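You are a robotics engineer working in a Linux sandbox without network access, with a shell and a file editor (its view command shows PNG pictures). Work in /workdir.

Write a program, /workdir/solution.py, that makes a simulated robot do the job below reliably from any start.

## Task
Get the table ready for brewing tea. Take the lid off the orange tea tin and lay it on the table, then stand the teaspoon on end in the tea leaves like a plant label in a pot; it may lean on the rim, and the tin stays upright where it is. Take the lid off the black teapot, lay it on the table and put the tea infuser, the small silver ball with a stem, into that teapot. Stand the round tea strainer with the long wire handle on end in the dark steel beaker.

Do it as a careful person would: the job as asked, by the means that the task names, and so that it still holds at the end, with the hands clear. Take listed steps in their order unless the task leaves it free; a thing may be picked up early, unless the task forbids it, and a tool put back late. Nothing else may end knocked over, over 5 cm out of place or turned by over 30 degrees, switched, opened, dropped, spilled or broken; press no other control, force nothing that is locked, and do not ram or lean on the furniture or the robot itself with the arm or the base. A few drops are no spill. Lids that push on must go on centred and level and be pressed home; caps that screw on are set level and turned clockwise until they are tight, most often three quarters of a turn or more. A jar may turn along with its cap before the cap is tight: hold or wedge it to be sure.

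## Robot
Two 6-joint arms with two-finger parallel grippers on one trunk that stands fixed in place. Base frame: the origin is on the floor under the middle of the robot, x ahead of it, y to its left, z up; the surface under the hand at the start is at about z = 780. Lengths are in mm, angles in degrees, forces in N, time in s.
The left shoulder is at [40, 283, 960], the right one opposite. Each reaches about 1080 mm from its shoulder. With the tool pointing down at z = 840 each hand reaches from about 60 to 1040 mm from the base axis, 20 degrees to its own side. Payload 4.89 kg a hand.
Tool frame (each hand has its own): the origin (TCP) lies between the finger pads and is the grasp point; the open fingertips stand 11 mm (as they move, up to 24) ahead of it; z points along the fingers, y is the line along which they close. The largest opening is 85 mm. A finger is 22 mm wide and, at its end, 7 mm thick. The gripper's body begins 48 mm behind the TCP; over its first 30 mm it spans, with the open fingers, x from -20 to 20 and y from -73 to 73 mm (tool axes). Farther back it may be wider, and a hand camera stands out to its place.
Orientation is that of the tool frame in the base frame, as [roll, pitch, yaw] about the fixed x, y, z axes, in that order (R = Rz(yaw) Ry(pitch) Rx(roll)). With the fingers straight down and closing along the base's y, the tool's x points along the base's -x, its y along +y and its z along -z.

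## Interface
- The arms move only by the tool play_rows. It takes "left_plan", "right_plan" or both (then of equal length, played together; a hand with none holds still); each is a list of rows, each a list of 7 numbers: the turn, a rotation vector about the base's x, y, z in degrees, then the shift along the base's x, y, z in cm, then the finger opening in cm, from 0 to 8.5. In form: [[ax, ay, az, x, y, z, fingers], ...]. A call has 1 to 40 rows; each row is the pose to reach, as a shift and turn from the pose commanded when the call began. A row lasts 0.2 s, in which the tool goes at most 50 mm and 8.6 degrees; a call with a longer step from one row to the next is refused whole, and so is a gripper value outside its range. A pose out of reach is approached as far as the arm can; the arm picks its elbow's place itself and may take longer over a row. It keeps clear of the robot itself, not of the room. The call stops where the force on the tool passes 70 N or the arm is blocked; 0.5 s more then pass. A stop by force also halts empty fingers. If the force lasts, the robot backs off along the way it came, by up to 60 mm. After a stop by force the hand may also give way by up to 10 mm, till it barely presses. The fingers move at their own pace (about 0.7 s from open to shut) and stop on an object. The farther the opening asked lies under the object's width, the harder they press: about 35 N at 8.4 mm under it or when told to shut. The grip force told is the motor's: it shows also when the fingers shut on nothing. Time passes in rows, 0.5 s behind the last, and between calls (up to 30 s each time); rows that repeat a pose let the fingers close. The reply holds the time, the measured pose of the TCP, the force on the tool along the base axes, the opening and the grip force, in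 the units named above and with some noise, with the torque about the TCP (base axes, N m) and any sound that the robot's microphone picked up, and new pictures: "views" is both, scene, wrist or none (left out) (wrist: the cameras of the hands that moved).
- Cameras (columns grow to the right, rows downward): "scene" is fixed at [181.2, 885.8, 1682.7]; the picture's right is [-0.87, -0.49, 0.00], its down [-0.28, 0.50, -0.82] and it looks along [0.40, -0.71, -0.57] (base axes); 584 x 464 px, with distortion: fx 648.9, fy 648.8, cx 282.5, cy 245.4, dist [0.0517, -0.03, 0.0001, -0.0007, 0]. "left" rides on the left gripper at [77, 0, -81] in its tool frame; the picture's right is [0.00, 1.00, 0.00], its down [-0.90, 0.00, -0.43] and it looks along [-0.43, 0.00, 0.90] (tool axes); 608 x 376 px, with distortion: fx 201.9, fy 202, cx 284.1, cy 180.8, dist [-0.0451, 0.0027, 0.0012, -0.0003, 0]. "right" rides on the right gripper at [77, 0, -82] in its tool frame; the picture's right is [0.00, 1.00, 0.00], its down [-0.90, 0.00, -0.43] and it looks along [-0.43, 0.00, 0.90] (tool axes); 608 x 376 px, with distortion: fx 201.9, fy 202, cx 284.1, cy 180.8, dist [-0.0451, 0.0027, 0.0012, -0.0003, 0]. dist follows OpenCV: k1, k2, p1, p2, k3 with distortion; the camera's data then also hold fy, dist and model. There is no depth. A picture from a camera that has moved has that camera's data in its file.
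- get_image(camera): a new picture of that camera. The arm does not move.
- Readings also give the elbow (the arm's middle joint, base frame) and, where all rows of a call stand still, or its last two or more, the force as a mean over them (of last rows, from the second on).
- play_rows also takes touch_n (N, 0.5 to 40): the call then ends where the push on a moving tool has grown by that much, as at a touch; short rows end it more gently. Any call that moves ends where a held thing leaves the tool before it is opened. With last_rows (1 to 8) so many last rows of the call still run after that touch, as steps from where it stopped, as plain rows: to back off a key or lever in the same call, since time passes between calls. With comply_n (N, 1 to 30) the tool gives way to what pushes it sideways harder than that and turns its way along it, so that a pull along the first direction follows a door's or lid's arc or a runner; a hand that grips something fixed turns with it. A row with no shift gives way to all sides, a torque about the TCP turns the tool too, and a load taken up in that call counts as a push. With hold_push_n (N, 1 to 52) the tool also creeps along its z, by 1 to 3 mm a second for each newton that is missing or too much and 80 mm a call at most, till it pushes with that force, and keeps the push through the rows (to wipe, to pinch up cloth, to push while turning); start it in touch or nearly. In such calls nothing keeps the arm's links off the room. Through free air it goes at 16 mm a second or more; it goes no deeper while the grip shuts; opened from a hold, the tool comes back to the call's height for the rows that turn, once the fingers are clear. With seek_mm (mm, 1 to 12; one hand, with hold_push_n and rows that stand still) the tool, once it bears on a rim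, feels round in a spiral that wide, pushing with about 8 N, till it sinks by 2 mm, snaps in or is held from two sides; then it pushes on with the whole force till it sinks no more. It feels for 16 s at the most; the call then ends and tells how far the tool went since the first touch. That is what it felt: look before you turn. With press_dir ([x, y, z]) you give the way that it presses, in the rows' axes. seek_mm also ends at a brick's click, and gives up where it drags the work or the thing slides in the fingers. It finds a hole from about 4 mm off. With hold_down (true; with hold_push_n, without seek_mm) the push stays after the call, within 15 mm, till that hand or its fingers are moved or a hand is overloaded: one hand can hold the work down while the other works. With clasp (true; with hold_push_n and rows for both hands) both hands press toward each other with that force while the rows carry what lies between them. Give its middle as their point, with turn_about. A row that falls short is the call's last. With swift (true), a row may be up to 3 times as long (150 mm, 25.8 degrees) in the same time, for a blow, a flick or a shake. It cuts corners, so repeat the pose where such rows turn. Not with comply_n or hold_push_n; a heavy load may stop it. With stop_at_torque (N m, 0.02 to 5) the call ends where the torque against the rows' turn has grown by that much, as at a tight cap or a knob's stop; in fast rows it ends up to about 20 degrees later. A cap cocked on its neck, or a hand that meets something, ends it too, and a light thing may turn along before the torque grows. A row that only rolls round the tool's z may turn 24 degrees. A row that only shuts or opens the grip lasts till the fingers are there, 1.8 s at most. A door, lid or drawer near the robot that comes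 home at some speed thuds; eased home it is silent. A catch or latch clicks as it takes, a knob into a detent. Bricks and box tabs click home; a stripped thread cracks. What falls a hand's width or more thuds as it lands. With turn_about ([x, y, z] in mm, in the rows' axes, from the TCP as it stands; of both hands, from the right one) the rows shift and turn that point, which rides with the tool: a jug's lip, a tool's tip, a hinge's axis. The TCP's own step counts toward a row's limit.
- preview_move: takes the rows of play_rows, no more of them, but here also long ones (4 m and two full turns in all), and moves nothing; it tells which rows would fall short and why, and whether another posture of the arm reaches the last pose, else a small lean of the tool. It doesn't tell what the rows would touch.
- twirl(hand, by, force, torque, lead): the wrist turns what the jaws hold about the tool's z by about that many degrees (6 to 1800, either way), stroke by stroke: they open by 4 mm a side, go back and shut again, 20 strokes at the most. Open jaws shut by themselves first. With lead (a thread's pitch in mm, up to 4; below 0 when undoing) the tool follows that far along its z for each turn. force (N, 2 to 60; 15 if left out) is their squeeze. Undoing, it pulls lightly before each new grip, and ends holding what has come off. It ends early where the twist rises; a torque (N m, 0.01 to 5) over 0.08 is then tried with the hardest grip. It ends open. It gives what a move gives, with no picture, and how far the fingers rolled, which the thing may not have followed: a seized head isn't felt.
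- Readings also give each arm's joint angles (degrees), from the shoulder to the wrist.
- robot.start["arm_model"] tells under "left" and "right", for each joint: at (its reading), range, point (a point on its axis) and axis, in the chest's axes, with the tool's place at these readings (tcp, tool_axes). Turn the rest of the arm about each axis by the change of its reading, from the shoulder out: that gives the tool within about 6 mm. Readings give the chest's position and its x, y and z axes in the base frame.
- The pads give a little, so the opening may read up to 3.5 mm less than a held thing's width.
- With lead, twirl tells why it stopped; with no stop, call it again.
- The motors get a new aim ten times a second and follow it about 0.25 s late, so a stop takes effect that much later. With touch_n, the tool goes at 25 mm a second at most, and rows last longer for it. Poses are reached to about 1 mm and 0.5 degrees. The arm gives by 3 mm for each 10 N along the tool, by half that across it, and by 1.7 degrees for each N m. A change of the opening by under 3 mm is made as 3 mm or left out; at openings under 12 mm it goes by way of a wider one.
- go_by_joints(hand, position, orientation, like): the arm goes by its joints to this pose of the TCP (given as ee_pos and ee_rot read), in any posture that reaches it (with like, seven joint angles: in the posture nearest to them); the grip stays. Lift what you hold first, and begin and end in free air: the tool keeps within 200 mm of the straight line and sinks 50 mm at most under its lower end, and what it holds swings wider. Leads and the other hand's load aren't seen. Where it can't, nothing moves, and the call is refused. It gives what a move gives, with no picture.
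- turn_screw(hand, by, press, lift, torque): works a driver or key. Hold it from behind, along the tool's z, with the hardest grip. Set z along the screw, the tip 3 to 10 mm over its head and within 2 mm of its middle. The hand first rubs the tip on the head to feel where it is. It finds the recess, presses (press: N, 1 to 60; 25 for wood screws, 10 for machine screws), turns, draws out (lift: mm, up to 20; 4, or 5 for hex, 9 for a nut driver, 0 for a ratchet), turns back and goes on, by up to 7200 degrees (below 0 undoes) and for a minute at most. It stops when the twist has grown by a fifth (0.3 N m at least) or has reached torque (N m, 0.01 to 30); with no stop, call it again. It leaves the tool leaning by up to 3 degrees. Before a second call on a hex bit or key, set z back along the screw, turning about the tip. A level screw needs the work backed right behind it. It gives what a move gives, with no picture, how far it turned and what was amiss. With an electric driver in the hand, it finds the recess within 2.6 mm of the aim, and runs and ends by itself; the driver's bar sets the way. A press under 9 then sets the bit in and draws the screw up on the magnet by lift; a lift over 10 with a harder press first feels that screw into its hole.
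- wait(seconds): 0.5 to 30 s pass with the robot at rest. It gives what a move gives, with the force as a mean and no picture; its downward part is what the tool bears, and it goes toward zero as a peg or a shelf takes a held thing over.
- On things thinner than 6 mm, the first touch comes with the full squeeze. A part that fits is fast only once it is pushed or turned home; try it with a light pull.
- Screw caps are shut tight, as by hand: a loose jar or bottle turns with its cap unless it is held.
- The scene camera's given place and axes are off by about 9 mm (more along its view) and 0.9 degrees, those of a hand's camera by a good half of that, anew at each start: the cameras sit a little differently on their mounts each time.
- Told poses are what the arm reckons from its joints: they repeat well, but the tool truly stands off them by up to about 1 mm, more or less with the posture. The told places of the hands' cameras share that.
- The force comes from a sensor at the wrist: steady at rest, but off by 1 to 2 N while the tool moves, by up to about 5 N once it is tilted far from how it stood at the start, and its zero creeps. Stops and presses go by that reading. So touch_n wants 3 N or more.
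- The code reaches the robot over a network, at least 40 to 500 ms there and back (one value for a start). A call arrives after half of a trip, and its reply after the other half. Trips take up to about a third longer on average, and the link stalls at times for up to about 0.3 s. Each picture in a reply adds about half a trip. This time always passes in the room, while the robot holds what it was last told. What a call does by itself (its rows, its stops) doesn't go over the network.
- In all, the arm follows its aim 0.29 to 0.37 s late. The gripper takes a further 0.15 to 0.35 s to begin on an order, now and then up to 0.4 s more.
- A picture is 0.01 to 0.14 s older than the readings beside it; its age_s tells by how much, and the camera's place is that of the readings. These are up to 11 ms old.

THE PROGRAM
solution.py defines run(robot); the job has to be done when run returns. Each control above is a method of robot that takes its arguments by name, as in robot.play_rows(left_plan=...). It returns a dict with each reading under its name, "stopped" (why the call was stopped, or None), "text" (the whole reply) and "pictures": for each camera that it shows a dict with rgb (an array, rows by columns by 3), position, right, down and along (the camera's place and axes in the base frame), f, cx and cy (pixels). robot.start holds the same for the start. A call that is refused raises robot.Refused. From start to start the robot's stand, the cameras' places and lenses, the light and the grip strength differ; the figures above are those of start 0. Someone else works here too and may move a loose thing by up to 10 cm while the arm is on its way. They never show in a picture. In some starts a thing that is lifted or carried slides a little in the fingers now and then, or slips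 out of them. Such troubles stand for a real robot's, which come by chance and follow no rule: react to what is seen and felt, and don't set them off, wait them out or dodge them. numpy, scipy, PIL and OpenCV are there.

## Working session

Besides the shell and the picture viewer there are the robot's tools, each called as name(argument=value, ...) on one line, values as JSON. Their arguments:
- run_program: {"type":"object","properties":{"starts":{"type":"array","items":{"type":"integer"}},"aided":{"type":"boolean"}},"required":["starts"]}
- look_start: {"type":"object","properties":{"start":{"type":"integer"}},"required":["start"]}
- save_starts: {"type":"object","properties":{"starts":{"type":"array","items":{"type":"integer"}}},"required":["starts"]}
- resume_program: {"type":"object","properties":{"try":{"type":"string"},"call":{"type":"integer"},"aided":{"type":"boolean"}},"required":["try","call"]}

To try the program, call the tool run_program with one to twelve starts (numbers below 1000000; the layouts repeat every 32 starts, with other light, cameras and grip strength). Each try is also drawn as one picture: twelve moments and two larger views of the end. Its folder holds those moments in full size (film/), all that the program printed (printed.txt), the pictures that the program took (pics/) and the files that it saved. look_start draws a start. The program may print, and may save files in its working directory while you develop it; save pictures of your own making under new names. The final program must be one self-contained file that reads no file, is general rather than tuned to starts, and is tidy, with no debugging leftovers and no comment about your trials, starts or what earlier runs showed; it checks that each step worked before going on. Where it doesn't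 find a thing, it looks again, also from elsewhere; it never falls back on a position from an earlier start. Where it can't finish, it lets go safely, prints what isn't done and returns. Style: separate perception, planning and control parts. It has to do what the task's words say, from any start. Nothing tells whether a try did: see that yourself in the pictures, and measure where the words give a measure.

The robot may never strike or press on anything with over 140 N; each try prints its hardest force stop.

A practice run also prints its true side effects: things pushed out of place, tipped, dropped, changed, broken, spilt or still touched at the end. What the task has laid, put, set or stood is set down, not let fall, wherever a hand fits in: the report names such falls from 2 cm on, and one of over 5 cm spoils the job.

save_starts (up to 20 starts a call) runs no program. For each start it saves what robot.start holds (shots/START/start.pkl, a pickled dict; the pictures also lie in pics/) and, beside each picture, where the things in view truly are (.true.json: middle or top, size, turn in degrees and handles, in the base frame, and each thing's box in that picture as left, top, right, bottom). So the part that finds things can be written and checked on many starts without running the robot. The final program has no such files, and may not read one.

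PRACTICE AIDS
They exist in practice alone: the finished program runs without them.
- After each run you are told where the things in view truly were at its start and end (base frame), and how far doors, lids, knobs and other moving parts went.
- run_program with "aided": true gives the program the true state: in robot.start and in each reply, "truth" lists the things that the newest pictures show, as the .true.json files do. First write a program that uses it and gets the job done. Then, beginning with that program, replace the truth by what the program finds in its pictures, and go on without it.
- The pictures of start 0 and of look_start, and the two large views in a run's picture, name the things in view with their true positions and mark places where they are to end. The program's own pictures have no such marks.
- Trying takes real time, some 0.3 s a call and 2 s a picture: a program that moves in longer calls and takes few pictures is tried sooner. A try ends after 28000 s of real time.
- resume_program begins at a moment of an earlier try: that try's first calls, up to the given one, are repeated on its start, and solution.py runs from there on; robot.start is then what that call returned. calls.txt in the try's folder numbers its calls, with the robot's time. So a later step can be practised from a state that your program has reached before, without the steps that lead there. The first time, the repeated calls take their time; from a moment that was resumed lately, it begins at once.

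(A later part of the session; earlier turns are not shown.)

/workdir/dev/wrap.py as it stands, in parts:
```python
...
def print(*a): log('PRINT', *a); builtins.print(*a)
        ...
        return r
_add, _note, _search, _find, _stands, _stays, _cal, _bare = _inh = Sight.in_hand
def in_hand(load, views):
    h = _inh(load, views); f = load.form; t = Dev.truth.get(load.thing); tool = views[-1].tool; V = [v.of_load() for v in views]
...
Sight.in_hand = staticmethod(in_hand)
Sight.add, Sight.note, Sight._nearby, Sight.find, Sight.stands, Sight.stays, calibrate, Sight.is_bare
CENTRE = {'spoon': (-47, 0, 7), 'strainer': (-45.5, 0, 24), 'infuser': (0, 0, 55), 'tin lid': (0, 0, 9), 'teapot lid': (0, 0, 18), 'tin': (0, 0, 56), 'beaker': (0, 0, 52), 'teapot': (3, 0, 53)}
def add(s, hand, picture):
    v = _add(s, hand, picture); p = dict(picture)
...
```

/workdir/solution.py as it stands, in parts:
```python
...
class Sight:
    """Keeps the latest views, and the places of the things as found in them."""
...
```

```bash
cd /workdir/dev; python - <<'E'
s=open('wrap.py').read()
s=s.replace("_add, _note, _search, _find, _stands, _stays, _cal, _bare = _inh = Sight.in_hand\n","_inh = Sight.in_hand\n")
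s=s.replace("\nSight.add, Sight.note, Sight._nearby, Sight.find, Sight.stands, Sight.stays, calibrate, Sight.is_bare\n","\n_add, _note, _search, _find, _stands, _stays, _cal, _bare = Sight.add, Sight.note, Sight._nearby, Sight.find, Sight.stands, Sight.stays, calibrate, Sight.is_bare\n")
open('wrap.py','w').write(s)
E
cat > build.sh <<'E'
#!/bin/bash
# build.sh final | dev ['{drops}']
cd /workdir/dev
cat src/*.py > /workdir/solution.py
if [ "$1" = dev ]; then cat wrap.py >> /workdir/solution.py; echo "DROPS = ${2:-{\}}" >> /workdir/solution.py; fi
python -m pyflakes /workdir/solution.py 2>/dev/null
mkdir -p /tmp/bt; cd /tmp/bt; python -c "exec(compile(open('/workdir/solution.py').read(),'solution','exec'),{'__name__':'solution'}); print('imports ok')"; tail -1 /workdir/solution.py; wc -l /workdir/solution.py
E
./build.sh dev; cat src/10_geometry.py src/20_camera.py src/25_match.py
```

```text
imports ok
DROPS = {}
1601 /workdir/solution.py
"""Sets the table for brewing tea with a two-armed robot.

Parts: geometry, perception (what lies where), planning (which poses and
paths are free), control (rows for the arms) and the job itself.
Lengths are in mm and angles in degrees; poses are in the base frame.
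"""
from collections import namedtuple
from copy import copy
from functools import lru_cache
from itertools import combinations, product

import cv2
import numpy as np
from scipy.ndimage import maximum_filter
from scipy.optimize import least_squares
from scipy.spatial.transform import Rotation

# =============================================================================
# Geometry
# =============================================================================

TABLE = 780.0
UP = np.array([0.0, 0.0, 1.0])
HANDS = ("left", "right")


class Trouble(Exception):
    """A step did not go as planned; the message says how."""


class Slip(Trouble):
    """A held thing has left the fingers."""


class NoRoom(Trouble):
    """No pose or path is both within reach and clear."""


class GiveUp(Trouble):
    """Trying again would not help."""


def vec(x, y, z):
    return np.array([x, y, z], float)


def unit(v):
    return v / np.linalg.norm(v, axis=-1, keepdims=True)


def turn(axis, degrees):
    """The rotation by so many degrees about an axis."""
    return Rotation.from_rotvec(np.radians(degrees) * unit(np.asarray(axis, float))).as_matrix()


def turn_vector(R):
    return Rotation.from_matrix(R).as_rotvec(degrees=True)


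def level(heading):
    """The horizontal direction with this heading."""
    return vec(np.cos(np.radians(heading)), np.sin(np.radians(heading)), 0)


def heading_of(v):
    return float(np.degrees(np.arctan2(v[1], v[0])))


class Pose(namedtuple("Pose", "p R")):
    """A frame: its origin p and its axes, the columns of R."""

    def __matmul__(self, other):
        return Pose(self.p + self.R @ other.p, self.R @ other.R)

    def inverse(self):
        return Pose(-self.R.T @ self.p, self.R.T)

    def at(self, points):
        """Where points given in this frame lie."""
        return self.p + np.asarray(points, float) @ self.R.T

    def shifted(self, by):
        return Pose(self.p + by, self.R)

    def turned(self, R, about):
        return Pose(about + R @ (self.p - about), R @ self.R)

    def backed(self, by):
        """Drawn back along its own z."""
        return self.shifted(-by * self.R[:, 2])

    @property
    def yaw(self):
        return heading_of(self.R[:, 0])


HERE = Pose(np.zeros(3), np.eye(3))


def moved_balls(pose, balls):
    """Balls (x, y, z, r) given in a frame, in the frame that it lies in."""
    return np.column_stack([pose.at(balls[:, :3]), balls[:, 3]])


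def offset(a, b):
    """How far two poses are apart; two degrees count as a millimetre."""
    return np.linalg.norm(a.p - b.p) + np.linalg.norm(turn_vector(a.R @ b.R.T)) / 2


def standing(x, y, yaw=0.0, height=0.0):
    """The frame of a thing that stands upright at some height over the table."""
    return Pose(vec(x, y, TABLE + height), turn(UP, yaw))


def aimed(heading, slope):
    """Tool axes that point along heading and down by slope, the camera underneath.

    Past a slope of 90 the tool points back, toward its camera's side.
    """
    z = level(heading) * np.cos(np.radians(slope)) - UP * np.sin(np.radians(slope))
    y = level(heading + 90)
    return np.column_stack([np.cross(y, z), y, z])


def fingertip(opening):
    """How far the fingertips stand ahead of the TCP at this opening."""
    return float(np.sqrt(57.15 ** 2 - (opening / 2 - 5.2) ** 2) - 32.6)


# =============================================================================
# Perception: pictures and the cameras' mounts
# =============================================================================

def blurred(image, sigma):
    return cv2.GaussianBlur(image, (0, 0), sigma)


def gripper_hulls(opening):
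    """Convex pieces that cover the gripper, as corners in the tool frame."""
    half, tip = opening / 2, fingertip(opening)
    finger = [(half, tip), (half + 9, tip), (half + 17, tip - 20), (half + 17, tip - 38),
              (half, tip - 38)]
    links = [(half + 7, tip - 36), (half + 30, tip - 42), (half + 33, tip - 50), (66, -72),
             (12, -72), (half + 4, tip - 48)]
    palm = [(0, -50), (30, -50), (30, -70), (0, -70)]
    return [np.array([(x, side * y, z) for x in (-depth, depth) for y, z in outline])
            for side in (-1, 1) for outline, depth in ((finger, 11), (links, 14), (palm, 20))]


class View:
    """A picture of a hand's camera, with the place that it was taken from."""

    def __init__(self, picture, tool, opening, carried=()):
        self.rgb = np.asarray(picture["rgb"], np.float32) / 255
        self.size = self.rgb.shape[1], self.rgb.shape[0]
        self.lens = np.array([[picture["f"], 0, picture["cx"]],
                              [0, picture.get("fy", picture["f"]), picture["cy"]], [0, 0, 1]])
        self.distortion = np.array(picture.get("dist", np.zeros(5)), float)
        axes = np.column_stack([picture[axis] for axis in ("right", "down", "along")])
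        self.told = Pose(np.array(picture["position"], float), Rotation.from_matrix(axes).as_matrix())
        self.tool, self.opening, self.carried = tool, opening, carried
        self.mount(np.zeros(6), margin=14)

    def corrected(self, error):
        """The camera's pose given its mount's error: a shift and a turn in its own axes."""
        return self.told @ Pose(error[:3], Rotation.from_rotvec(error[3:], degrees=True).as_matrix())

    def mount(self, error, margin=3):
        """Takes the mount's error into account and marks what the gripper and its load leave clear."""
        self.error, self.camera = error, self.corrected(error)
        covered = np.zeros(self.rgb.shape[:2], np.uint8)
        for hull in gripper_hulls(self.opening):
            corners = np.column_stack(self.project(self.tool.at(hull), reach=np.inf))
            cv2.fillConvexPoly(covered, cv2.convexHull(corners.round().astype(np.int32)), 1)
        for *centre, radius in self.carried:
            size = self.lens[0, 0] * radius / np.linalg.norm(centre - self.camera.p)
            cv2.circle(covered, tuple(map(int, self.project(np.array(centre)))), int(size), 1, -1)
        covered = cv2.dilate(covered, np.ones((2 * margin + 1, 2 * margin + 1), np.uint8))
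        covered[:2], covered[-2:], covered[:, :2], covered[:, -2:] = 1, 1, 1, 1
        self.clear = (1 - covered).astype(np.float32)

    def of_load(self):
        """The same picture with the tool frame for its world, and the load not masked."""
        view = copy(self)
        view.told, view.tool, view.carried = self.tool.inverse() @ self.told, HERE, ()
        view.mount(self.error)
        return view

    def pixels(self, local, reach=2.3):
        """Columns and rows of points given in the camera's axes; far out if they are not in view."""
        depth = np.maximum(local[..., 2], 1e-3)
        x, y = local[..., 0] / depth, local[..., 1] / depth
        square = x * x + y * y
        hidden = square > reach ** 2
        square = np.minimum(square, 5.3)
        k1, k2, p1, p2, k3 = map(float, self.distortion)
        (fx, _, cx), (_, fy, cy) = self.lens[:2].tolist()
        gain = 1 + square * (k1 + square * (k2 + square * k3)) + 2 * (p1 * y + p2 * x)
        return (np.where(hidden, -99, fx * (x * gain + p2 * square) + cx).astype(np.float32),
                np.where(hidden, -99, fy * (y * gain + p1 * square) + cy).astype(np.float32))

    def project(self, points, reach=2.3):
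        return self.pixels((points - self.camera.p) @ self.camera.R, reach)

    def sample(self, image, points):
        """An image's values where a grid of points is seen; zero outside the picture."""
        return cv2.remap(image, *self.project(points), cv2.INTER_LINEAR)


def table_grid(centre, reach, step):
    """Points of the table in a square about a centre; x grows with the row, y with the column."""
    steps = np.arange(-reach, reach + step / 2, step)
    x, y = np.meshgrid(centre[0] + steps, centre[1] + steps, indexing="ij")
    return np.stack([x, y, np.full_like(x, TABLE)], -1)


def wood_grain(view, grid):
    """The table's grain as seen from straight above, and where the view shows it."""
    shade = np.log(blurred(view.rgb, 0.7) + 0.02) @ np.float32([0.3, 0.4, 0.3])
    flat = view.sample(shade, grid)
    steep = unit(view.camera.p - grid)[..., 2] > 0.6
    shown = steep & (view.sample(view.clear, grid) > 0.99)
    return np.clip(blurred(flat, 1.0) - blurred(flat, 4.0), -0.08, 0.08), shown


def grain_matches(first, second, grid, size=16, reach=9):
    """Pairs of table points that show the same grain in two flattened views."""
    (one, one_shown), (two, two_shown) = first, second
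    step, wide, pairs = grid[1, 0, 0] - grid[0, 0, 0], size + reach, []
    for row in range(wide, grid.shape[0] - wide, size):
        for column in range(wide, grid.shape[1] - wide, size):
            patch = np.s_[row - size:row + size + 1, column - size:column + size + 1]
            window = np.s_[row - wide:row + wide + 1, column - wide:column + wide + 1]
            if not (one_shown[patch].all() and two_shown[window].all()):
                continue
            fit = cv2.matchTemplate(two[window], one[patch], cv2.TM_CCOEFF_NORMED)
            peak = np.array(np.unravel_index(fit.argmax(), fit.shape))
            if fit.max() < 0.55 or peak.min() == 0 or peak.max() == 2 * reach:
                continue
            near = fit[peak[0] - 1:peak[0] + 2, peak[1] - 1:peak[1] + 2]
            fine = [(a - c) / (2 * (a - 2 * b + c)) for a, b, c in (near[:, 1], near[1])]
            shift = (peak - reach + fine) * step
            pairs.append((grid[row, column], grid[row, column] + (*shift, 0)))
    return np.array(pairs).reshape(-1, 2, 3)


def calibrate(views):
    """The error of a camera's mount: the one with which its views agree on the table's grain."""
    grid = table_grid(np.mean([view.camera.p for view in views], axis=0), 440, 2.0)
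    error, spread = np.zeros(6), np.array([3, 3, 6, 0.35, 0.35, 0.35])
    for reach in (9, 4):
        grains, rays = [wood_grain(view, grid) for view in views], []
        for a, b in combinations(range(len(views)), 2):
            pairs = grain_matches(grains[a], grains[b], grid, reach=reach)
            rays.append([(views[k], views[k].camera.inverse().at(pairs[:, end]))
                         for end, k in enumerate((a, b))])

        def landing(view, ray, error):
            camera = view.corrected(error)
            way = ray @ camera.R.T
            return camera.p[:2] + way[:, :2] * (TABLE - camera.p[2]) / way[:, 2:]

        def misfit(error):
            apart = [(landing(*a, error) - landing(*b, error)).ravel() for a, b in rays]
            return np.concatenate(apart + [error / spread / 2])

        for scale in (3.0, 0.6):
            error = least_squares(misfit, error, loss="cauchy", f_scale=scale, x_scale=spread).x
        for view in views:
            view.mount(error)
    return error, int((np.abs(misfit(error)) < 1).sum() // 2)


# =============================================================================
# Perception: matching a thing's outline and colours to pictures
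# =============================================================================

def ramp(value, zero, one):
    return np.clip((value - zero) / (one - zero), 0, 1)


def edge_map(view):
    """Per pixel, how clearly an edge or a thin line runs there: (cos 2a, sin 2a) times 0 to 1."""
    red, green, blue = np.moveaxis(blurred(view.rgb, 0.8), 2, 0)
    shades = np.log(np.dstack([red + 0.06, green + 0.05, blue + 0.1]))
    across, down = (cv2.Sobel(shades, cv2.CV_32F, *order) for order in ((1, 0), (0, 1)))
    tensor = blurred(np.dstack([(down * down - across * across).sum(2), (-2 * across * down).sum(2),
                                (down * down + across * across).sum(2)]), 0.8)
    faint = 12 * np.median(tensor[..., 2][view.clear > 0])
    return tensor[..., :2] / (tensor[..., 2:] + faint)


def colour_map(view, colour):
    """Per pixel, how much it has a colour, from 0 to 1."""
    rgb = blurred(view.rgb, 1.0)
    red, green, blue = np.moveaxis(np.log(rgb + 0.015), 2, 0)
    light = green - np.median(green[view.clear > 0])
    neutral = ramp(red - green, 0.2, 0.08) * ramp(green - blue, 0.55, 0.3)
    if colour == "any":
        return np.ones_like(light)
    if colour == "gold":
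        gold = ramp(green - blue, 0.5, 0.9) * ramp(red - green, 0.32, 0.2) * ramp(light, 0, 0.4)
        return np.maximum(gold, 0.7 * ramp(rgb[..., 1], 0.8, 0.95))
    return {"steel": neutral * ramp(light, -0.2, 0.3), "grey": neutral,
            "dark": ramp(light, 0, -0.6), "black": ramp(light, -0.8, -1.4)}[colour]


@lru_cache(maxsize=64)
def graded_map(view, kind, grade):
    if grade:
        return blurred(graded_map(view, kind, 0), 2 ** (grade / 2 - 1))
    values = edge_map(view) if kind == "edge" else colour_map(view, kind)
    return (np.dstack([values, np.ones_like(view.clear)]) * view.clear[..., None]).astype(np.float32)


def evidence(view, kind, sigma):
    """A map ("edge" or a colour) blurred by about sigma pixels; its last layer is the visibility."""
    return graded_map(view, kind, max(0, int(round(2 * np.log2(max(sigma, 0.1)) + 2))))


def line(points, weight=1.0, outward=False):
    """Samples along a polyline: rows of place, direction, facing and weight.

    An outward line runs anticlockwise round a wall and shows only from outside.
    A line of negative weight is one that should not be seen.
    """
    points = np.asarray(points, float)
    along = np.r_[0, np.cumsum(np.linalg.norm(np.diff(points, axis=0), axis=1))]
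    stations = np.linspace(0, along[-1], max(2, int(along[-1] / 4)) + 1)
    ends = np.column_stack([np.interp(stations, along, column) for column in points.T])
    way = unit(np.diff(ends, axis=0))
    middles = (stations[1:] + stations[:-1]) / 2
    places = np.column_stack([np.interp(middles, along, column) for column in points.T])
    return np.column_stack([places, way, np.cross(way, UP) * outward, np.full(len(way), weight)])


def oval(radius, height, x=0.0, width=None, count=48):
    angles = np.linspace(0, 2 * np.pi, count + 1)
    return np.column_stack([x + radius * np.cos(angles), (width or radius) * np.sin(angles),
                            np.full(count + 1, height)])


def rounded_square(half, corner, height):
    arc = oval(corner, height, count=24)[:7] + (half - corner, half - corner, 0)
    points = np.vstack([arc @ turn(UP, quarter * 90).T for quarter in range(4)])
    return np.vstack([points, points[:1]])


def mirrored(points):
    return np.array(points, float) * (1, -1, 1)


class Look:
    """How a thing looks, in its own frame: its lines, its round bodies and its colour."""

    def __init__(self, lines, colour="any", spots=None, globes=(), weight=0.5):
        self.lines = np.vstack(lines).astype(np.float32)
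        self.spots = self.lines[::8, :3] if spots is None else np.array(spots, np.float32)
        self.colour, self.weight = colour, weight * (colour != "any")
        self.globes = [(np.float32(centre), np.float32(radii), part) for centre, radii, part in globes]

    def outline(self, eyes, stride):
        """Places, directions and weights of the line samples as seen from eyes (its own frame)."""
        lines, count = self.lines[::stride], len(eyes)
        facing = eyes @ lines[:, 6:9].T >= (lines[:, :3] * lines[:, 6:9]).sum(axis=1)
        parts = [(np.broadcast_to(lines[:, :3], (count, len(lines), 3)),
                  np.broadcast_to(lines[:, 3:6], (count, len(lines), 3)), facing * lines[:, 9])]
        for centre, radii, weight in self.globes:
            eye = ((eyes - centre) / radii)[:, None]
            nearness = np.minimum(1 / (eye * eye).sum(axis=2, keepdims=True), 1)
            u = unit(np.cross(eye, np.float32([0.6, 0.8, 0.0]) + 1e-3))
            v = unit(np.cross(eye, u))
            samples = max(6, int(1.5 * radii[0] / stride))
            angles = np.linspace(0, 2 * np.pi, samples, False, dtype=np.float32)[:, None]
            rim = eye * nearness + np.sqrt(1 - nearness) * (u * np.cos(angles) + v * np.sin(angles))
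            parts.append((centre + rim * radii, (v * np.cos(angles) - u * np.sin(angles)) * radii,
                          np.full((count, samples), weight, np.float32)))
        return [np.concatenate(column, axis=1) for column in zip(*parts)]

    def fit(self, views, places, turns, slack=0.0):
        """How well each of some poses agrees with the views, up to 1; slack (mm) blurs them."""
        sums = np.zeros((4, len(places)))
        stride = max(1, int(slack / 2))
        for view in views:
            origins = ((places - view.camera.p) @ view.camera.R).astype(np.float32)
            axes = (turns.transpose(0, 2, 1) @ view.camera.R).astype(np.float32)
            distance = np.linalg.norm(origins + self.spots.mean(axis=0) @ axes, axis=1)
            trust = np.minimum(1, 280 / distance) ** 2
            sigma = 0.4 * slack * view.lens[0, 0] / np.percentile(distance, 30)
            points, ways, weights = self.outline(-(axes @ origins[..., None])[..., 0], stride)
            local, ways = origins[:, None] + points @ axes, ways @ axes
            du, dv = (ways[..., k] * local[..., 2] - local[..., k] * ways[..., 2] for k in (0, 1))
            seen = cv2.remap(evidence(view, "edge", sigma), *view.pixels(local), cv2.INTER_LINEAR)
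            agree = seen[..., 0] * (du * du - dv * dv) + seen[..., 1] * 2 * du * dv
            agree /= du * du + dv * dv + 1e-3
            counted = np.maximum(weights, 0)
            scale = trust / counted.sum(axis=1)
            spots = cv2.remap(evidence(view, self.colour, sigma),
                              *view.pixels(origins[:, None] + self.spots @ axes), cv2.INTER_LINEAR)
            sums += [scale * (weights * agree).sum(axis=1), scale * (counted * seen[..., 2]).sum(axis=1),
                     *(trust * spots.mean(axis=1).T)]
        edges, colours = sums[0::2] / (sums[1::2] + 0.12)
        return edges * (1 - self.weight + self.weight * colours) + 0.1 * colours * np.minimum(sums[1], 1)


Match = namedtuple("Match", "fit pose")


def search(look, views, frame, rest, shifts, turns, allowed=None, doubt=0.0):
    """The poses of a thing that agree best with the views, the best first.

    The thing may be off its pose rest, given in a frame, by up to shifts along
    and turns about that frame's axes. allowed(places) rules places out, and
    doubt is taken off the fit for each millimetre that the thing is off.
    """
    limits = np.array([*shifts, *turns], float)
    squares = (rest.at(look.lines[:, :3]) ** 2).mean(axis=0)
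    per_mm = np.r_[1, 1, 1, np.degrees(1 / np.maximum(np.sqrt(squares.sum() - squares), 20))]
    slack = float(np.clip((limits / per_mm).max() / 2.5, 1.5, 8))

    def posed(offsets):
        R = frame.R @ Rotation.from_rotvec(offsets[:, 3:], degrees=True).as_matrix()
        return frame.at(offsets[:, :3]) + R @ rest.p, R @ rest.R

    def fits(offsets, slack):
        found = np.full(len(offsets), -1.0)
        for first in range(0, len(offsets), 4000):
            places, R = posed(offsets[first:first + 4000])
            good = np.flatnonzero(allowed(places) if allowed else np.ones(len(places)))
            if len(good):
                found[first + good] = look.fit(views, places[good], R[good], slack)
        return found - doubt * np.linalg.norm(offsets / per_mm, axis=1)

    def lattice(axes):
        return np.stack(np.meshgrid(*axes, indexing="ij"), -1)

    grid = lattice([np.linspace(-limit, limit, 2 * int(np.ceil(limit / step)) + 1)
                    for limit, step in zip(limits, slack * per_mm)])
    found = fits(grid.reshape(-1, 6), slack).reshape(grid.shape[:-1])
    peaks = (found == maximum_filter(found, 3)) & (found > -1)
    offsets = grid[peaks][np.argsort(-found[peaks])[:40]]
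    moves = lattice([(-1, 0, 1) if limit else (0,) for limit in limits]).reshape(-1, 6) * per_mm
    while len(offsets) and slack > 0.3:
        slack /= 2
        for _ in range(2):
            tried = np.clip(offsets[:, None] + slack * moves, -limits, limits)
            found = fits(tried.reshape(-1, 6), slack).reshape(len(offsets), -1)
            offsets, found = tried[np.arange(len(tried)), found.argmax(axis=1)], found.max(axis=1)
        order = np.argsort(-found)[:max(3, len(offsets) // 2)]
        offsets, found = offsets[order], found[order]
    return [Match(float(fit), Pose(p, R)) for fit, p, R in zip(found, *posed(offsets))] if len(offsets) else []
```

```bash
cd /workdir/dev; cat src/30_things.py src/35_sight.py
```

```text
# =============================================================================
# The things: how they look, how much room they take and where they are held
# =============================================================================
# A thing has a form for each way in which it can rest. A form's frame has its
# z up and its origin under the thing's roundest part; x points away from the
# handle, or along the teapot's spout.

LID_SEAT = 98.0      # both lids have their lower edge this high on their vessels
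Form = namedtuple("Form", "look least symmetry balls height carrier hub foot head top held lean",
                  defaults=(0.0, None, None, None, None, None, None, 0.0))
Form.__doc__ = """One way in which a thing rests.

look, least: how it looks, and the least fit that counts as seeing it.
symmetry: the turn after which it looks the same; 0 if it is round.
balls: rows of x, y, z, r that cover it, and how far its top is above each.
height, carrier: how high its frame is, and the vessel that it then rests on.
hub: a round part of its look, which is quicker to find than the whole.
foot, head: the end on which it is to stand, and the part by which it is held.
top, held: the looks of what shows when it stands in its vessel, and in the hand.
lean: how far it is leant away from the hand as it is set down there.
"""
Place = namedtuple("Place", "form pose")


def both_sides(points, weight=1.0):
    return [line(points, weight), line(mirrored(points), weight)]


def disc(radius, height):
    return np.vstack([oval(radius, height, count=6)[1:], (0, 0, height)])


def square_balls(half, height, radius, top):
    return np.array([(x, y, height, radius, top) for x in (-half, 0, half) for y in (-half, 0, half)])


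def tin_walls(base):
    return [line(rounded_square(37.2, 14.5, base + 2), 0.6, outward=True),
            line(rounded_square(36, 15, base + 93), 0.4, outward=True)]


def tin_lid(walls, **more):
    lines = [line(rounded_square(38, 14.5, 17)), line(rounded_square(38.3, 15, 2), outward=True)]
    return Form(Look(lines + walls, "gold", disc(24, 17), weight=0.6), 0.42, 90,
                square_balls(28, 9, 14, 9), head=vec(0, 0, 7), **more)


def shut_teapot_look(limbs):
    """The teapot with its lid on, in the lid's frame; with or without its handle and spout."""
    arc = np.radians(np.linspace(70, 260, 20))
    handle = np.column_stack([-72.5 + 35.5 * np.cos(arc), np.full(20, 5.5), -39 + 27 * np.sin(arc)])
    lines = [line(oval(40.4, 8.7), 0.6), line(oval(8.5, 30.7), 1.5)]
    if limbs:
        lines += both_sides(handle, 0.6) + both_sides([(84, 12, -50), (107, 7.5, -2)])
    return Look(lines, "dark", disc(40, -18), [((0, 0, -44), (61.5, 61.5, 60), 1.0)], weight=0.4)


def teapot_lid(look, symmetry, **more):
    rim = np.column_stack([oval(20, 12, count=8)[1:], np.full((8, 2), (20, 10))])
    return Form(look, 0.2, symmetry, np.vstack([rim, (0, 0, 27, 9, 9)]), head=vec(0, 0, 32), **more)


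def strainer(plane, dome):
    """The strainer with its ring and handle in a plane; its dome is on that side of the plane."""
    handle = plane.at([(-143.4, 0, 0), (-143, 4, 0), (-139, 7.7, 0), (-53, 6.2, 0), (-37, 9.5, 0)])
    ring, mesh = line(plane.at(oval(36.4, 0))), plane.at(disc(20, 3 * dome))
    loop = [*both_sides(handle[:3], 3), *both_sides(plane.at([(-139, 7.7, 0), (-119, 7.4, 0)])),
            *both_sides(plane.at([(-148, 7.8, 0), (-168, 8.2, 0)]), -1)]
    wire = [(*plane.at((x, 0, 1)), 9, 3) for x in (*range(-134, -30, 15), 41)]
    return Form(Look([ring, *both_sides(handle, 0.7)], "steel", mesh), 0.42, 360,
                np.array([*wire, (*plane.at((5, 0, 10 * dome)), 34, 20)]),
                hub=Look([line(oval(36.4, plane.p[2]))], "steel", disc(20, plane.p[2])),
                foot=plane.at((-141.5, 0, 0)), head=plane.at((5.7, 0, 0)),
                top=Look([ring], "grey", mesh, weight=0.3), held=Look(loop), lean=19 * dome)


def infuser(look, least, symmetry, foot, axis):
    """The infuser with its stem along an axis from its foot."""
    balls = [(*(foot + along * axis), radius, radius - 1)
             for along, radius in ((20, 23), (58, 8), (78, 8), (101, 9))]
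    knob = Look([line([foot + 80 * axis, foot + 92 * axis], 0.5)], "dark", [foot + 103 * axis],
                [(foot + 103 * axis, (8.7, 8.7, 8.7), 1.0)], weight=0)
    return Form(look, least, symmetry, np.array(balls), foot=foot, head=foot + 101 * axis,
                top=knob, held=Look([look.lines]))


def spoon():
    handle = [(-116, 0, 3), (-113, 4.7, 2), (-88, 4.1, 4.4), (-23, 2.7, 14)]
    spots = [(-105, 0, 3), (-67, 0, 7), (-11, 0, 9), (1, 6, 9), (1, -6, 9), (13, 0, 9)]
    balls = [(x, 0, 6, 8, 6) for x in range(-109, -22, 14)] + [(x, 0, 7, 15, 7) for x in (-9, 8)]
    lines = [line(oval(21.3, 12, width=14.9)), *both_sides(handle)]
    return Form(Look(lines, "grey", spots), 0.45, 360, np.array(balls),
                foot=vec(23, 0, 7), head=vec(-74, 0, 5.5), lean=16,
                top=Look(both_sides(handle[:3]), "grey", spots[:1], weight=0), held=Look(lines))


INFUSER_TOP = [line(oval(21.8, 34.5)), line(oval(4.9, 111.8), 0.7), line(oval(8.7, 106.6), 0.7),
               line([(0, 0, 36), (0, 0, 90)], 0.5)]
INFUSER_SIDE = [*both_sides([(15, 20, 21), (-16, 20.5, 21)]), line([(-22, 0, 22), (-74, 0, 24)], 2.0),
                *both_sides([(-78, 8, 24), (-89, 8, 24)]),
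                *(line(oval(20, 0)[14:35, ::-1] * (1, 1, -1) + (x, 0, 21), 0.6) for x in (17, -17))]
FORMS = {
    "tin": [Form(Look([line(rounded_square(36, 15, 113)), *tin_walls(0)], spots=disc(22, 113)),
                 0.64, 90, square_balls(20, 100, 18, 13))],
    "tin lid": [tin_lid(tin_walls(-LID_SEAT), height=LID_SEAT, carrier="tin"), tin_lid([])],
    "teapot": [Form(Look([line(oval(34.9, 104.6))], "black", disc(24, 104)), 0.35, 0,
                    np.array([(0, 0, 50, 63, 57), (75, 0, 50, 18, 18), (102, 0, 92, 15, 15),
                              (-80, 0, 75, 14, 20), (-100, 0, 70, 14, 20)]))],
    "teapot lid": [teapot_lid(shut_teapot_look(limbs=True), 360, height=LID_SEAT, carrier="teapot",
                              hub=shut_teapot_look(limbs=False)),
                   teapot_lid(Look([line(oval(38.7, 7.6)), line(oval(8.5, 30.7))], "dark",
                                   disc(24, 14), weight=0.3), 0)],
    "beaker": [Form(Look([line(oval(36.8, 102.5))], "grey", disc(24, 102)), 0.45, 0,
                    np.array([(0, 0, 66, 39, 39)]))],
    "infuser": [infuser(Look(INFUSER_TOP, "steel", disc(13, 34.5)), 0.45, 0, vec(0, 0, 0), UP),
                infuser(Look(INFUSER_SIDE, "steel", disc(10, 36)), 0.5, 360,
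                        vec(17.5, 0, 21), unit(vec(-1, 0, 0.03)))],
    "strainer": [strainer(Pose(vec(0, 0, 35.6), turn((0, 1, 0), -14)), dome=-1),
                 strainer(Pose(vec(0, 0, 2.5), np.eye(3)), dome=1)],
    "spoon": [spoon()],
}

# How wide a thing reads in the fingers, and at the least; their opening round it, how far
# they reach past its head, and the best slant for them if it lies.
Grasp = namedtuple("Grasp", "width least opening depth slant", defaults=(0,))
GRASPS = {"tin lid": Grasp(81.6, 77.5, 85, 9), "teapot lid": Grasp(18, 14, 45, 9),
          "spoon": Grasp(7.8, 1.5, 28, 9, 43), "infuser": Grasp(16, 12, 45, 9, 33),
          "strainer": Grasp(64.5, 60.5, 85, 15, 33)}
TIN_WIDTH = 73.6

# Where a thing is to stand: the vessel, its floor's height and its rim, how far short of the
# middle the foot goes and how far off it may be, and the opening that lets go of it there.
Stand = namedtuple("Stand", "vessel floor rim short play opening")
STANDS = {"spoon": Stand("tin", 4, line(rounded_square(35, 4, 113))[:, :3], 6, 12, 20),
          "infuser": Stand("teapot", 7, line(oval(36, 107))[:, :3], 0, 6, 26),
          "strainer": Stand("beaker", 4, line(oval(37, 105))[:, :3], 0, 12, 85)}


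# =============================================================================
# Perception: what is where
# =============================================================================

WORK_AREA = np.array([(380, -560), (1120, 560)])    # the part of the table that the hands reach


def in_work_area(points):
    return ((points[..., :2] > WORK_AREA[0]) & (points[..., :2] < WORK_AREA[1])).all(axis=-1)


class Sight:
    """Keeps the latest views, and the places of the things as found in them."""

    def __init__(self):
        self.mounts = {}     # the error of each camera's mount
        self.views = []
        self.places = {}

    def add(self, hand, picture):
        carried = moved_balls(hand.pose @ hand.load.held, hand.load.form.balls) if hand.load else ()
        view = View(picture, hand.pose, hand.opening, carried)
        if hand.name in self.mounts:
            view.mount(self.mounts[hand.name])
        self.views = [*self.views[-29:], view]
        return view

    def note(self, thing, form, pose):
        self.places[thing] = Place(form, pose)
        if form.carrier:
            self.places[form.carrier] = Place(FORMS[form.carrier][0], pose.shifted(-form.height * UP))

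    def _others(self, thing, form):
        """Balls over the known things, but for this one and what it rests on or carries."""
        balls = [moved_balls(place.pose, place.form.balls) for other, place in self.places.items()
                 if other not in (thing, form.carrier) and place.form.carrier != thing]
        return np.vstack(balls) if balls else np.zeros((0, 4))

    def _allowed(self, thing, form, views):
        """A test of where a form may be: where its colour shows and is not a known thing's."""
        height, others = form.look.spots[:, 2].mean() * UP, self._others(thing, form)

        def allowed(places):
            spots, back = np.unique(places.round(1) + height, axis=0, return_inverse=True)
            colour = np.zeros((len(spots), 2))
            for view in views:
                rays, balls = spots - view.camera.p, others[:, :3] - view.camera.p
                aside = (balls ** 2).sum(axis=1) - (unit(rays) @ balls.T) ** 2
                free = (aside > (others[:, 3] - 4) ** 2).all(axis=1)
                trust = free * np.minimum(1, 280 / np.linalg.norm(rays, axis=1)) ** 2
                colour += trust[:, None] * view.sample(evidence(view, form.look.colour, 2), spots[None])[0]
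            return (colour[:, 0] > 0.25 * (colour[:, 1] + 0.12))[back.ravel()] & in_work_area(places)
        return allowed

    def _matches(self, thing, form, views, around, reach):
        frame = standing(*around.p[:2], around.yaw, form.height)
        swing, allowed = (0, 0, form.symmetry / 2), self._allowed(thing, form, views)
        if form.hub is None:
            return search(form.look, views, frame, HERE, (reach, reach, 0), swing, allowed)[:1]
        hubs = []
        for match in search(form.hub, views, frame, HERE, (reach, reach, 0), (0, 0, 0), allowed):
            if all(np.linalg.norm(match.pose.p - hub.p) > 10 for hub in hubs):
                hubs.append(match.pose)
        return [search(form.look, views, hub, HERE, (9, 9, 0), swing)[0] for hub in hubs]

    def _nearby(self, thing, view):
        form, pose = self.places[thing]
        return search(form.look, [view], pose, HERE, (10, 10, 0), (0, 0, 10 * bool(form.symmetry)))[0]

    def _is_open(self, vessel, views):
        """The teapot looks much the same without its lid; only its black mouth tells."""
        if vessel != "teapot" or vessel not in self.places:
            return False
        return any(self._nearby(vessel, view).fit > 0.55 for view in views)

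    def find(self, thing, views, around, reach, forms=None):
        """Seeks a thing in any of its forms within reach of a pose; returns whether it is there."""
        forms = forms or [form for form in FORMS[thing] if not self._is_open(form.carrier, views)]
        found = [(match.fit / form.least, form, match.pose) for form in forms
                 for match in self._matches(thing, form, views, around, reach)]
        sureness, form, pose = max(found, key=lambda entry: entry[0], default=(0, None, None))
        if sureness >= 1:
            self.note(thing, form, pose)
        return sureness >= 1

    def follow(self, thing, view):
        """Measures a thing's place anew; returns how far it has moved, infinity if it is not seen."""
        form, before = self.places[thing]
        match = self._nearby(thing, view)
        if match.fit >= form.least and offset(match.pose, before) < 9:
            self.note(thing, form, match.pose)
        elif not self.find(thing, [view], before, 130, [form]):
            return np.inf
        return offset(self.places[thing].pose, before)

    def stays(self, thing, view):
        """Whether a thing that may be partly hidden is still in its place."""
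        form, before = self.places[thing]
        match = self._nearby(thing, view)
        return match.fit >= 0.65 * form.least and offset(match.pose, before) < 10

    def stands(self, thing, form, pose, views, lean=15):
        """Whether a thing is seen standing in its vessel, leaning by at most so much from a pose."""
        foot = Pose(pose.at(form.foot), np.eye(3))
        match = search(form.top, views, foot, foot.inverse() @ pose, (0, 0, 0), (lean, lean, 3 * lean))[0]
        if match.fit >= 0.42:
            self.note(thing, form, match.pose)
        return match.fit >= 0.42

    @staticmethod
    def in_hand(load, views):
        """A load's pose in the tool frame; it may have slid, or swung between the pads."""
        head = Pose(load.held.at(load.form.head), np.eye(3))
        match = search(load.form.held, [view.of_load() for view in views], head,
                       head.inverse() @ load.held, (8, 1.5, 8), (0, 35, 0), doubt=0.001)[0]
        return match.pose if match.fit >= 0.42 else load.held

    def is_bare(self, spot, radius):
        """Whether one of the last three views of a spot shows plain wood all round it."""
        grid = table_grid(spot, radius, 4.0)
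        points, verdicts = grid[np.linalg.norm(grid[..., :2] - spot, axis=2) < radius][None], []
        for view in reversed(self.views):
            if unit(view.camera.p - points)[..., 2].min() > 0.4 and view.sample(view.clear, points).min() > 0:
                edges = np.linalg.norm(view.sample(evidence(view, "edge", 0), points)[0, :, :2], axis=1)
                grey = view.sample(evidence(view, "grey", 0), points)[0, :, 0]
                verdicts.append((edges > 0.6).mean() < 0.03 and grey.mean() < 0.5)
                if verdicts[-1] or len(verdicts) == 3:
                    break
        return any(verdicts)
```

```bash
cd /workdir/dev; cat src/40_planning.py
```

```text
# =============================================================================
# Planning
# =============================================================================

ROW_STEP, ROW_TURN = 40.0, 7.5      # the longest row that is planned
AMPLE, LEAST = 25.0, 3.0            # clearances: all that is wanted, the least accepted
HOVER = 50.0                        # a hand looks from this high over where it grips
TIN_APPROACH = (150, 110, 75, 40, 18, 0)    # stops on the way to holding the tin
CAMERA_AT, CAMERA_AIM = vec(77, 0, -81), unit(vec(-0.26, 0, 0.96))   # its clear line of sight


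class Arm:
    """Kinematics of one arm, in its posture with the elbow up."""

    UPPER, FORE, ASIDE, WRIST, HAND = 425.0, 392.0, 134.0, 100.0, 242.0

    def __init__(self, name, start):
        model = start["arm_model"][name]
        self.side = 1 if name == "right" else -1
        self.base = np.array(start["chest position"]) + model["point"][0]
        self.limits = np.delete(np.array(model["range"]), 2, axis=0)
        self.limits[2, 0] = 8.0      # keep off the stretched elbow
        self.limits[4, 0] = 20.0     # and off the straight wrist

    def _plane(self, swing):
        along = level(self.side * swing)
        return along, np.cross(UP, along)

    def joints(self, pose):
        """The six joint angles for a tool pose, or None if it is out of reach."""
        x, z = pose.R[:, 0], pose.R[:, 2]
        wrist = pose.p - self.HAND * z - self.base
        radius = np.hypot(wrist[0], wrist[1])
        if radius < 2 * self.ASIDE:
            return None
        swing = self.side * heading_of(wrist) - np.degrees(np.arcsin(self.ASIDE / radius))
        along, across = self._plane(swing)
        link = np.cross(z, across)
        link /= np.linalg.norm(link) + 1e-9
        r, _, h = np.array([along, across, UP]) @ (wrist - self.WRIST * link)
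        cosine = (r * r + h * h - self.UPPER ** 2 - self.FORE ** 2) / (2 * self.UPPER * self.FORE)
        if abs(cosine) > 1:
            return None
        elbow = np.arccos(cosine)
        shoulder = np.arctan2(r, h) - np.arctan2(self.FORE * np.sin(elbow),
                                                 self.UPPER + self.FORE * cosine)
        pitch = shoulder + elbow - np.arctan2(link @ along, link[2]) + np.pi / 2
        bend = np.arctan2(z @ np.cross(across, link), self.side * z @ across)
        roll = self.side * np.arctan2(np.cross(-link, x) @ z, -link @ x)
        q = np.r_[swing, np.degrees([shoulder, elbow, pitch, bend, roll])]
        q[3] = (q[3] + 76) % 360 - 76
        inside = (q > self.limits[:, 0] + 1) & (q < self.limits[:, 1] - 1)
        return q if inside.all() else None

    def body(self, q):
        """The tool pose at these joint angles, and balls (x, y, z, r) that cover the arm."""
        along, across = self._plane(q[0])
        inward = self.side * across

        def leaning(angle):
            return np.sin(np.radians(angle)) * along + np.cos(np.radians(angle)) * UP

        elbow = self.base + self.UPPER * leaning(q[1])
        first = elbow + self.FORE * leaning(q[1] + q[2]) + self.ASIDE * inward
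        link = leaning(q[1] + q[2] - q[3] + 90)
        wrist = first + self.WRIST * link
        bend, roll = np.radians(q[4]), np.radians(self.side * q[5])
        z = np.cos(bend) * inward + np.sin(bend) * np.cross(across, link)
        x = -np.cos(roll) * link - np.sin(roll) * np.cross(z, link)
        tubes = ((self.base + 138 * inward, elbow + 138 * inward, 56, 9),
                 (elbow + 150 * inward, elbow + 20 * inward, 60, 4),
                 (elbow + 7 * inward, first - 127 * inward, 44, 11),
                 (first - 147 * inward, first + 5 * inward, 43, 6),
                 (first - 15 * link, wrist, 43, 5),
                 (wrist - 20 * z, wrist + 100 * z, 43, 5))
        balls = np.vstack([np.column_stack([np.linspace(a, b, n), np.full(n, r)])
                           for a, b, r, n in tubes])
        return Pose(wrist + self.HAND * z, np.column_stack([x, np.cross(z, x), z])), balls


def gripper_balls(opening):
    """Balls that cover the gripper and its camera in the tool frame; the last four are the fingers."""
    half, tip = opening / 2, fingertip(opening)
    balls = [(0, 0, -120, 42), (0, 0, -90, 38), (0, -18, -66, 22), (0, 18, -66, 22),
             (83, 0, -95, 21), (55, 0, -108, 12)]
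    for side in (-1, 1):
        balls += [(0, side * (half + 17), tip - 54, 19), (0, side * (45 + half / 4), -62, 19),
                  (0, side * 52, -84, 18)]
    balls += [(0, side * (half + 5), tip - back, 11) for side in (-1, 1) for back in (11, 28)]
    return np.array(balls, float)


def gap_between(balls, others):
    apart = np.linalg.norm(balls[:, None, :3] - others[None, :, :3], axis=2)
    return (apart - balls[:, None, 3] - others[None, :, 3]).min()


def gap_to_posts(balls, posts):
    """The gap between balls and upright cylinders (x, y, top, r) that stand on the table."""
    if not len(posts):
        return np.inf
    beside = np.linalg.norm(balls[:, None, :2] - posts[None, :, :2], axis=2) - posts[None, :, 3]
    above = balls[:, None, 2] - posts[None, :, 2]
    apart = np.where((beside > 0) & (above > 0), np.hypot(beside, above), np.maximum(beside, above))
    return (apart - balls[:, None, 3]).min()


def gap_to_rim(pose, opening, rim):
    """The gap between the gripper's flat sides and the points of a vessel's rim."""
    x, y, z = pose.inverse().at(rim).T
    tip = fingertip(opening)
    boxes = ((11, opening / 2 + 11, tip), (11, opening / 2 + 17, tip - 15),
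             (14, opening / 2 + 15, tip - 36), (14, opening / 2 + 33, tip - 39), (20, 73, -48))
    return min(np.linalg.norm(np.maximum([abs(x) - thick, abs(y) - wide, z - front], 0), axis=0).min()
               for thick, wide, front in boxes)


def straight(start, goal, step=ROW_STEP, turn_step=ROW_TURN, about=None):
    """Poses a row apart on the straight way; it is the way of the point about (tool frame)."""
    about = np.zeros(3) if about is None else about
    way, spin = goal.at(about) - start.at(about), turn_vector(goal.R @ start.R.T)
    rows = max(1, int(np.ceil(max(np.linalg.norm(goal.p - start.p) / step,
                                  np.linalg.norm(spin) / turn_step))))
    poses = []
    for part in np.arange(1, rows + 1) / rows:
        R = Rotation.from_rotvec(part * spin, degrees=True).as_matrix() @ start.R
        poses.append(Pose(start.at(about) + part * way - R @ about, R))
    return poses


def other_hand(name):
    return HANDS[1 - HANDS.index(name)]


def resting(name):
    """Where a hand waits, clear of the work."""
    return Pose(vec(470, 400 if name == "left" else -400, TABLE + 340), aimed(0, 90))


def best(choices, room_of, what, least=LEAST):
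    """Of some pairs of cost and choice, the room and choice with most room for its cost."""
    score, chosen = -np.inf, None
    for cost, choice in sorted(choices, key=lambda pair: pair[0]):
        if AMPLE - cost <= score:
            break
        room = room_of(choice)
        if room >= least and min(room, AMPLE) - cost > score:
            score, chosen = min(room, AMPLE) - cost, (room, choice)
    if chosen is None:
        raise NoRoom(f"there is no room to {what}")
    return chosen


def grips(thing, form):
    """Pairs of cost and tool pose, in the form's frame, with which a thing can be taken.

    A thing that lies is taken at a slant, so that the hand is above the vessel's
    rim once the thing has been turned on end.
    """
    grasp, found = GRASPS[thing], []
    if form.foot is not None and unit(form.head - form.foot)[2] < 0.5:
        ways = [(abs(slant - grasp.slant) / 2.5, heading_of(form.head - form.foot), 90 + slant)
                for slant in range(-2, 49, 5)]
    elif form.symmetry == 90:
        ways = [(abs(slope - 90) / 3, heading, slope)
                for heading in range(0, 360, 90) for slope in range(50, 131, 10)]
    else:
        ways = [((90 - slope) / 3, heading, slope) for heading in range(0, 360, 30) for slope in (90, 75)]
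    for cost, heading, slope in ways:
        R = aimed(heading, slope)
        tip = form.head + grasp.depth * R[:, 2]
        tip[2] = max(tip[2], 11 * abs(R[2, 0]) - form.height)
        found.append((cost, Pose(tip - fingertip(grasp.width) * R[:, 2], R)))
    return found


def meets_table(pose, opening):
    """Whether the fingertips come down to the table at a tool pose."""
    return pose.at((0, 0, fingertip(opening)))[2] - 11 * abs(pose.R[2, 0]) < TABLE + 1


Standing = namedtuple("Standing", "before over inside down")
Standing.__doc__ = """Tool poses for standing a thing in a vessel, in the order that they come."""


class Planner:
    """Judges poses and finds paths among the things whose places are known."""

    def __init__(self, start, places, hands):
        self.arms = {name: Arm(name, start) for name in HANDS}
        self.places, self.hands = places, hands

    def posts(self, without=()):
        """Upright cylinders (x, y, top, r) that cover the known things."""
        found = [moved_balls(pose, form.balls) + np.outer(form.balls[:, 4], (0, 0, 1, 0))
                 for thing, (form, pose) in self.places.items() if thing not in without]
        return np.vstack(found) if found else np.zeros((0, 4))

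    def balls(self, name, pose, opening):
        """Balls over a whole arm at a tool pose, or None if that is out of reach."""
        q = self.arms[name].joints(pose)
        if q is None:
            return None
        return np.vstack([self.arms[name].body(q)[1], moved_balls(pose, gripper_balls(opening))])

    def present_balls(self, name):
        hand = self.hands[name]
        return np.vstack([self.arms[name].body(hand.joints)[1],
                          moved_balls(hand.pose, gripper_balls(hand.opening))])

    def room(self, name, poses, opening, without=(), load=None, other=None):
        """The least clearance over some tool poses; minus infinity if one is out of reach.

        without: things that may be touched; load: a held thing that has to stay
        clear too; other: balls of the other arm.
        """
        posts, least = self.posts(without), np.inf
        for pose in poses:
            balls = self.balls(name, pose, opening)
            if balls is None:
                return -np.inf
            raised = balls[:-4]
            if load is not None:
                carried = moved_balls(pose @ load.held, load.form.balls)
                balls, raised = np.vstack([balls, carried]), np.vstack([raised, carried])
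            least = min(least, (raised[:, 2] - raised[:, 3]).min() - TABLE, gap_to_posts(balls, posts))
            if other is not None:
                least = min(least, gap_between(balls, other) - 12)
        return least

    def effort(self, name, pose):
        """A cost for reaching far and for twisting the wrist."""
        q = self.arms[name].joints(pose)
        return np.inf if q is None else np.linalg.norm(pose.p - self.arms[name].base) / 40 + abs(q[5]) / 45

    # ----- paths -----

    def _raised(self, name, pose, height):
        """The pose lifted to a height, and drawn in as far as the arm needs for that."""
        arm = self.arms[name]
        inward = unit((arm.base - pose.p) * (1, 1, 0))
        for drawn in range(0, 300, 20):
            lifted = pose.shifted(max(0, height - pose.p[2]) * UP + drawn * inward)
            if arm.joints(lifted) is not None:
                return lifted
        return pose

    def _by_joints(self, name, a, b):
        """Poses a row apart on the way from joint angles a to b."""
        arm = self.arms[name]
        rows = 1
        while True:
            poses = [arm.body(q)[0] for q in np.linspace(a, b, rows + 1)]
            excess = max(max(np.linalg.norm(v.p - u.p) / ROW_STEP,
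                             np.linalg.norm(turn_vector(v.R @ u.R.T)) / ROW_TURN)
                         for u, v in zip(poses, poses[1:]))
            if excess <= 1:
                return poses[1:]
            rows = max(rows + 1, int(rows * excess))

    def path(self, name, goal):
        """The lowest roomy path from where a hand is to a goal."""
        arm, hand = self.arms[name], self.hands[name]
        other, opening = self.present_balls(other_hand(name)), max(hand.opening, hand.asked)
        if arm.joints(goal) is None:
            raise NoRoom(f"the {name} hand cannot reach its goal")

        def room(poses):
            return self.room(name, poses, opening, load=hand.load, other=other)

        wanted = min(AMPLE, room([hand.pose]), room([goal])) - 2
        ways = [[]]
        for height in TABLE + np.array([120, 160, 200, 250, 300, 360, 420]):
            if height > min(hand.pose.p[2], goal.p[2]):
                ways.append([self._raised(name, pose, height) for pose in (hand.pose, goal)])
        ways.append([*ways[-1][:1], resting(name), *ways[-1][1:]])
        tried = []
        for way in ways:
            stops = [hand.joints] + [arm.joints(pose) for pose in way + [goal]]
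            stops = [q for q in stops if q is not None]
            poses = [pose for a, b in zip(stops, stops[1:]) if np.abs(b - a).max() > 0.2
                     for pose in self._by_joints(name, a, b)] or [goal]
            if room(poses) >= max(wanted, 0):
                return poses
            tried.append((len(tried) / 2, poses))
        return best(tried, room, f"move the {name} hand", min(LEAST, max(room([hand.pose]), -20) - 2))[1]

    def retreat(self, name):
        """The pose to which a hand draws back after it has let go, as far as the arm reaches."""
        poses = [self.hands[name].aim.backed(by) for by in range(60, -1, -10)]
        return next((pose for pose in poses if self.arms[name].joints(pose) is not None), poses[-1])

    # ----- poses to work from -----

    def view(self, point, distance, heading=0):
        """A hand and a pose from which its camera sees a point from about that far."""
        choices = []
        for name, slope, swing, further in product(HANDS, (90, 75, 60), (0, -30, 30), (0, 40, 90)):
            R = aimed(heading + swing, slope)
            pose = Pose(point - R @ (CAMERA_AT + (distance + further) * CAMERA_AIM), R)
            cost = ((90 - slope) + abs(swing) + further) / 10 + self.effort(name, pose)
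            choices.append((cost + 40 * bool(self.hands[name].load), (name, pose)))
        return best(choices, lambda choice: self.room(choice[0], choice[1:], 85,
                                                      load=self.hands[choice[0]].load), "look")[1]

    def tin_grips(self):
        """Hand and grip that hold the tin, and those that pull its lid; both in the lid's frame."""
        form, lid = self.places["tin lid"]
        holding = [(abs(slope - 35) / 3, Pose((height - LID_SEAT) * UP - 18 * level(heading),
                                              aimed(heading, slope)))
                   for heading in range(0, 360, 90)
                   for slope, height in ((35, 55), (42, 55), (42, 50), (30, 58), (25, 62))]

        def feasible(grips, way):
            for name, (cost, grip) in product(HANDS, grips):
                poses = way(lid @ grip)
                room = self.room(name, poses, 85, without=("tin", "tin lid"))
                if room >= LEAST:
                    balls = np.vstack([self.balls(name, pose, 85) for pose in poses])
                    yield cost + self.effort(name, poses[-1]) / 2, name, grip, room, balls

        holds = feasible(holding, lambda pose: [pose.backed(by) for by in (150, 75, 0)])
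        pulls = feasible(grips("tin lid", form), lambda pose: [pose.shifted(HOVER * UP), pose])
        pairs = [(hold[0] + pull[0], (hold[1:], pull[1:]))
                 for hold, pull in product(holds, pulls) if hold[1] != pull[1]]

        def room(pair):
            (*_, hold_room, hold_balls), (*_, pull_room, pull_balls) = pair
            return min(hold_room, pull_room, gap_between(hold_balls, pull_balls) - 12)

        hold, pull = best(pairs, room, "hold the tin with both hands")[1]
        return hold[:2], pull[:2]

    def grip(self, thing):
        """The best hand and grip for a thing, with a view to where it goes; in its form's frame."""
        form, place = self.places[thing]

        def room(choice):
            name, grip = choice
            pose = place @ grip
            least = self.room(name, [pose, pose.shifted(HOVER * UP)], GRASPS[thing].opening,
                              without=(thing, form.carrier))
            if least >= LEAST and thing in STANDS:
                try:
                    return min(least, self.standing(name, thing, form, grip.inverse())[0])
                except NoRoom:
                    return -np.inf
            return least

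        choices = [(cost + self.effort(name, place @ grip), (name, grip))
                   for name, (cost, grip) in product(HANDS, grips(thing, form))]
        return best(choices, room, f"take the {thing}")[1]

    def laying(self, name, is_bare):
        """The tool pose that lays a hand's load on the nearest free spot of the table."""
        hand, posts = self.hands[name], self.posts()
        now, balls = hand.pose @ hand.load.held, hand.load.form.balls
        radius = (np.linalg.norm(balls[:, :2], axis=1) + balls[:, 3]).max()
        spots = table_grid(now.p, 400, 20)[..., :2].reshape(-1, 2)
        among = (spots > posts[:, :2].min(axis=0) + radius - (0, 130)) & (spots < posts[:, :2].max(axis=0) + 130)
        free = (np.linalg.norm(spots[:, None] - posts[:, :2], axis=2) - posts[:, 3]).min(axis=1) - radius
        costs = (np.linalg.norm(spots - now.p[:2], axis=1) - 3 * np.minimum(free, 70)) / 20
        good, other = among.all(axis=1) & (free > 35), self.present_balls(other_hand(name))

        def room(lying):
            pose = lying @ hand.load.held.inverse()
            q = self.arms[name].joints(pose)
            if q is None or abs(q[5] - hand.joints[5]) > 120:
                return -np.inf
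            least = self.room(name, [pose.shifted(up * UP) for up in (0, HOVER, 110)], 85, other=other)
            return least if least >= LEAST and is_bare(lying.p[:2], radius + 10) else -np.inf

        choices = [(cost + abs(swing) / 15, standing(*spot, now.yaw + swing))
                   for cost, spot in zip(costs[good], spots[good]) for swing in (0, -40, 40)]
        return best(choices, room, f"lay the {hand.load.thing} down")[1] @ hand.load.held.inverse()

    def standing(self, name, thing, form, held):
        """The room and the poses for standing a thing, held so, on end in its vessel."""
        stand = STANDS[thing]
        vessel = self.places[stand.vessel].pose
        rim, foot = vessel.at(stand.rim), held.at(form.foot)
        on_end = Rotation.align_vectors([UP, level(0)], [unit(held.at(form.head) - foot), vec(-0.5, 0, 1)],
                                        weights=[np.inf, 1])[0].as_matrix()

        def poses(heading):
            R = turn(UP, heading) @ on_end
            over = Pose(vec(*vessel.p[:2], rim[0, 2] + 40) - R @ foot, R)
            R = turn(level(heading + 90), form.lean) @ R
            down = Pose(vessel.p + (stand.floor - 8) * UP - stand.short * level(heading) - R @ foot, R)
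            for _ in range(12):
                if gap_to_rim(down, stand.opening, rim) < 4:
                    down = down.shifted(2 * UP)
            before = over.shifted(over.R[:, 2] * (-70, -70, 0))
            return Standing(before, over, over.shifted(-55 * UP), down)

        def room(heading):
            way = poses(heading)
            if gap_to_rim(way.down, stand.opening, rim) < 3:
                return -np.inf
            least = self.room(name, [*way, way.down.backed(60)], stand.opening, without=(stand.vessel, thing))
            return min(least, AMPLE) - max(0, way.down.at(foot)[2] - TABLE - stand.floor + 3) / 2

        outward = heading_of(vessel.p - self.arms[name].base)
        least, heading = best([(abs(swing) / 15, outward + swing) for swing in range(-90, 91, 15)], room,
                              f"put the {thing} into the {stand.vessel}")
        return least, poses(heading)
```

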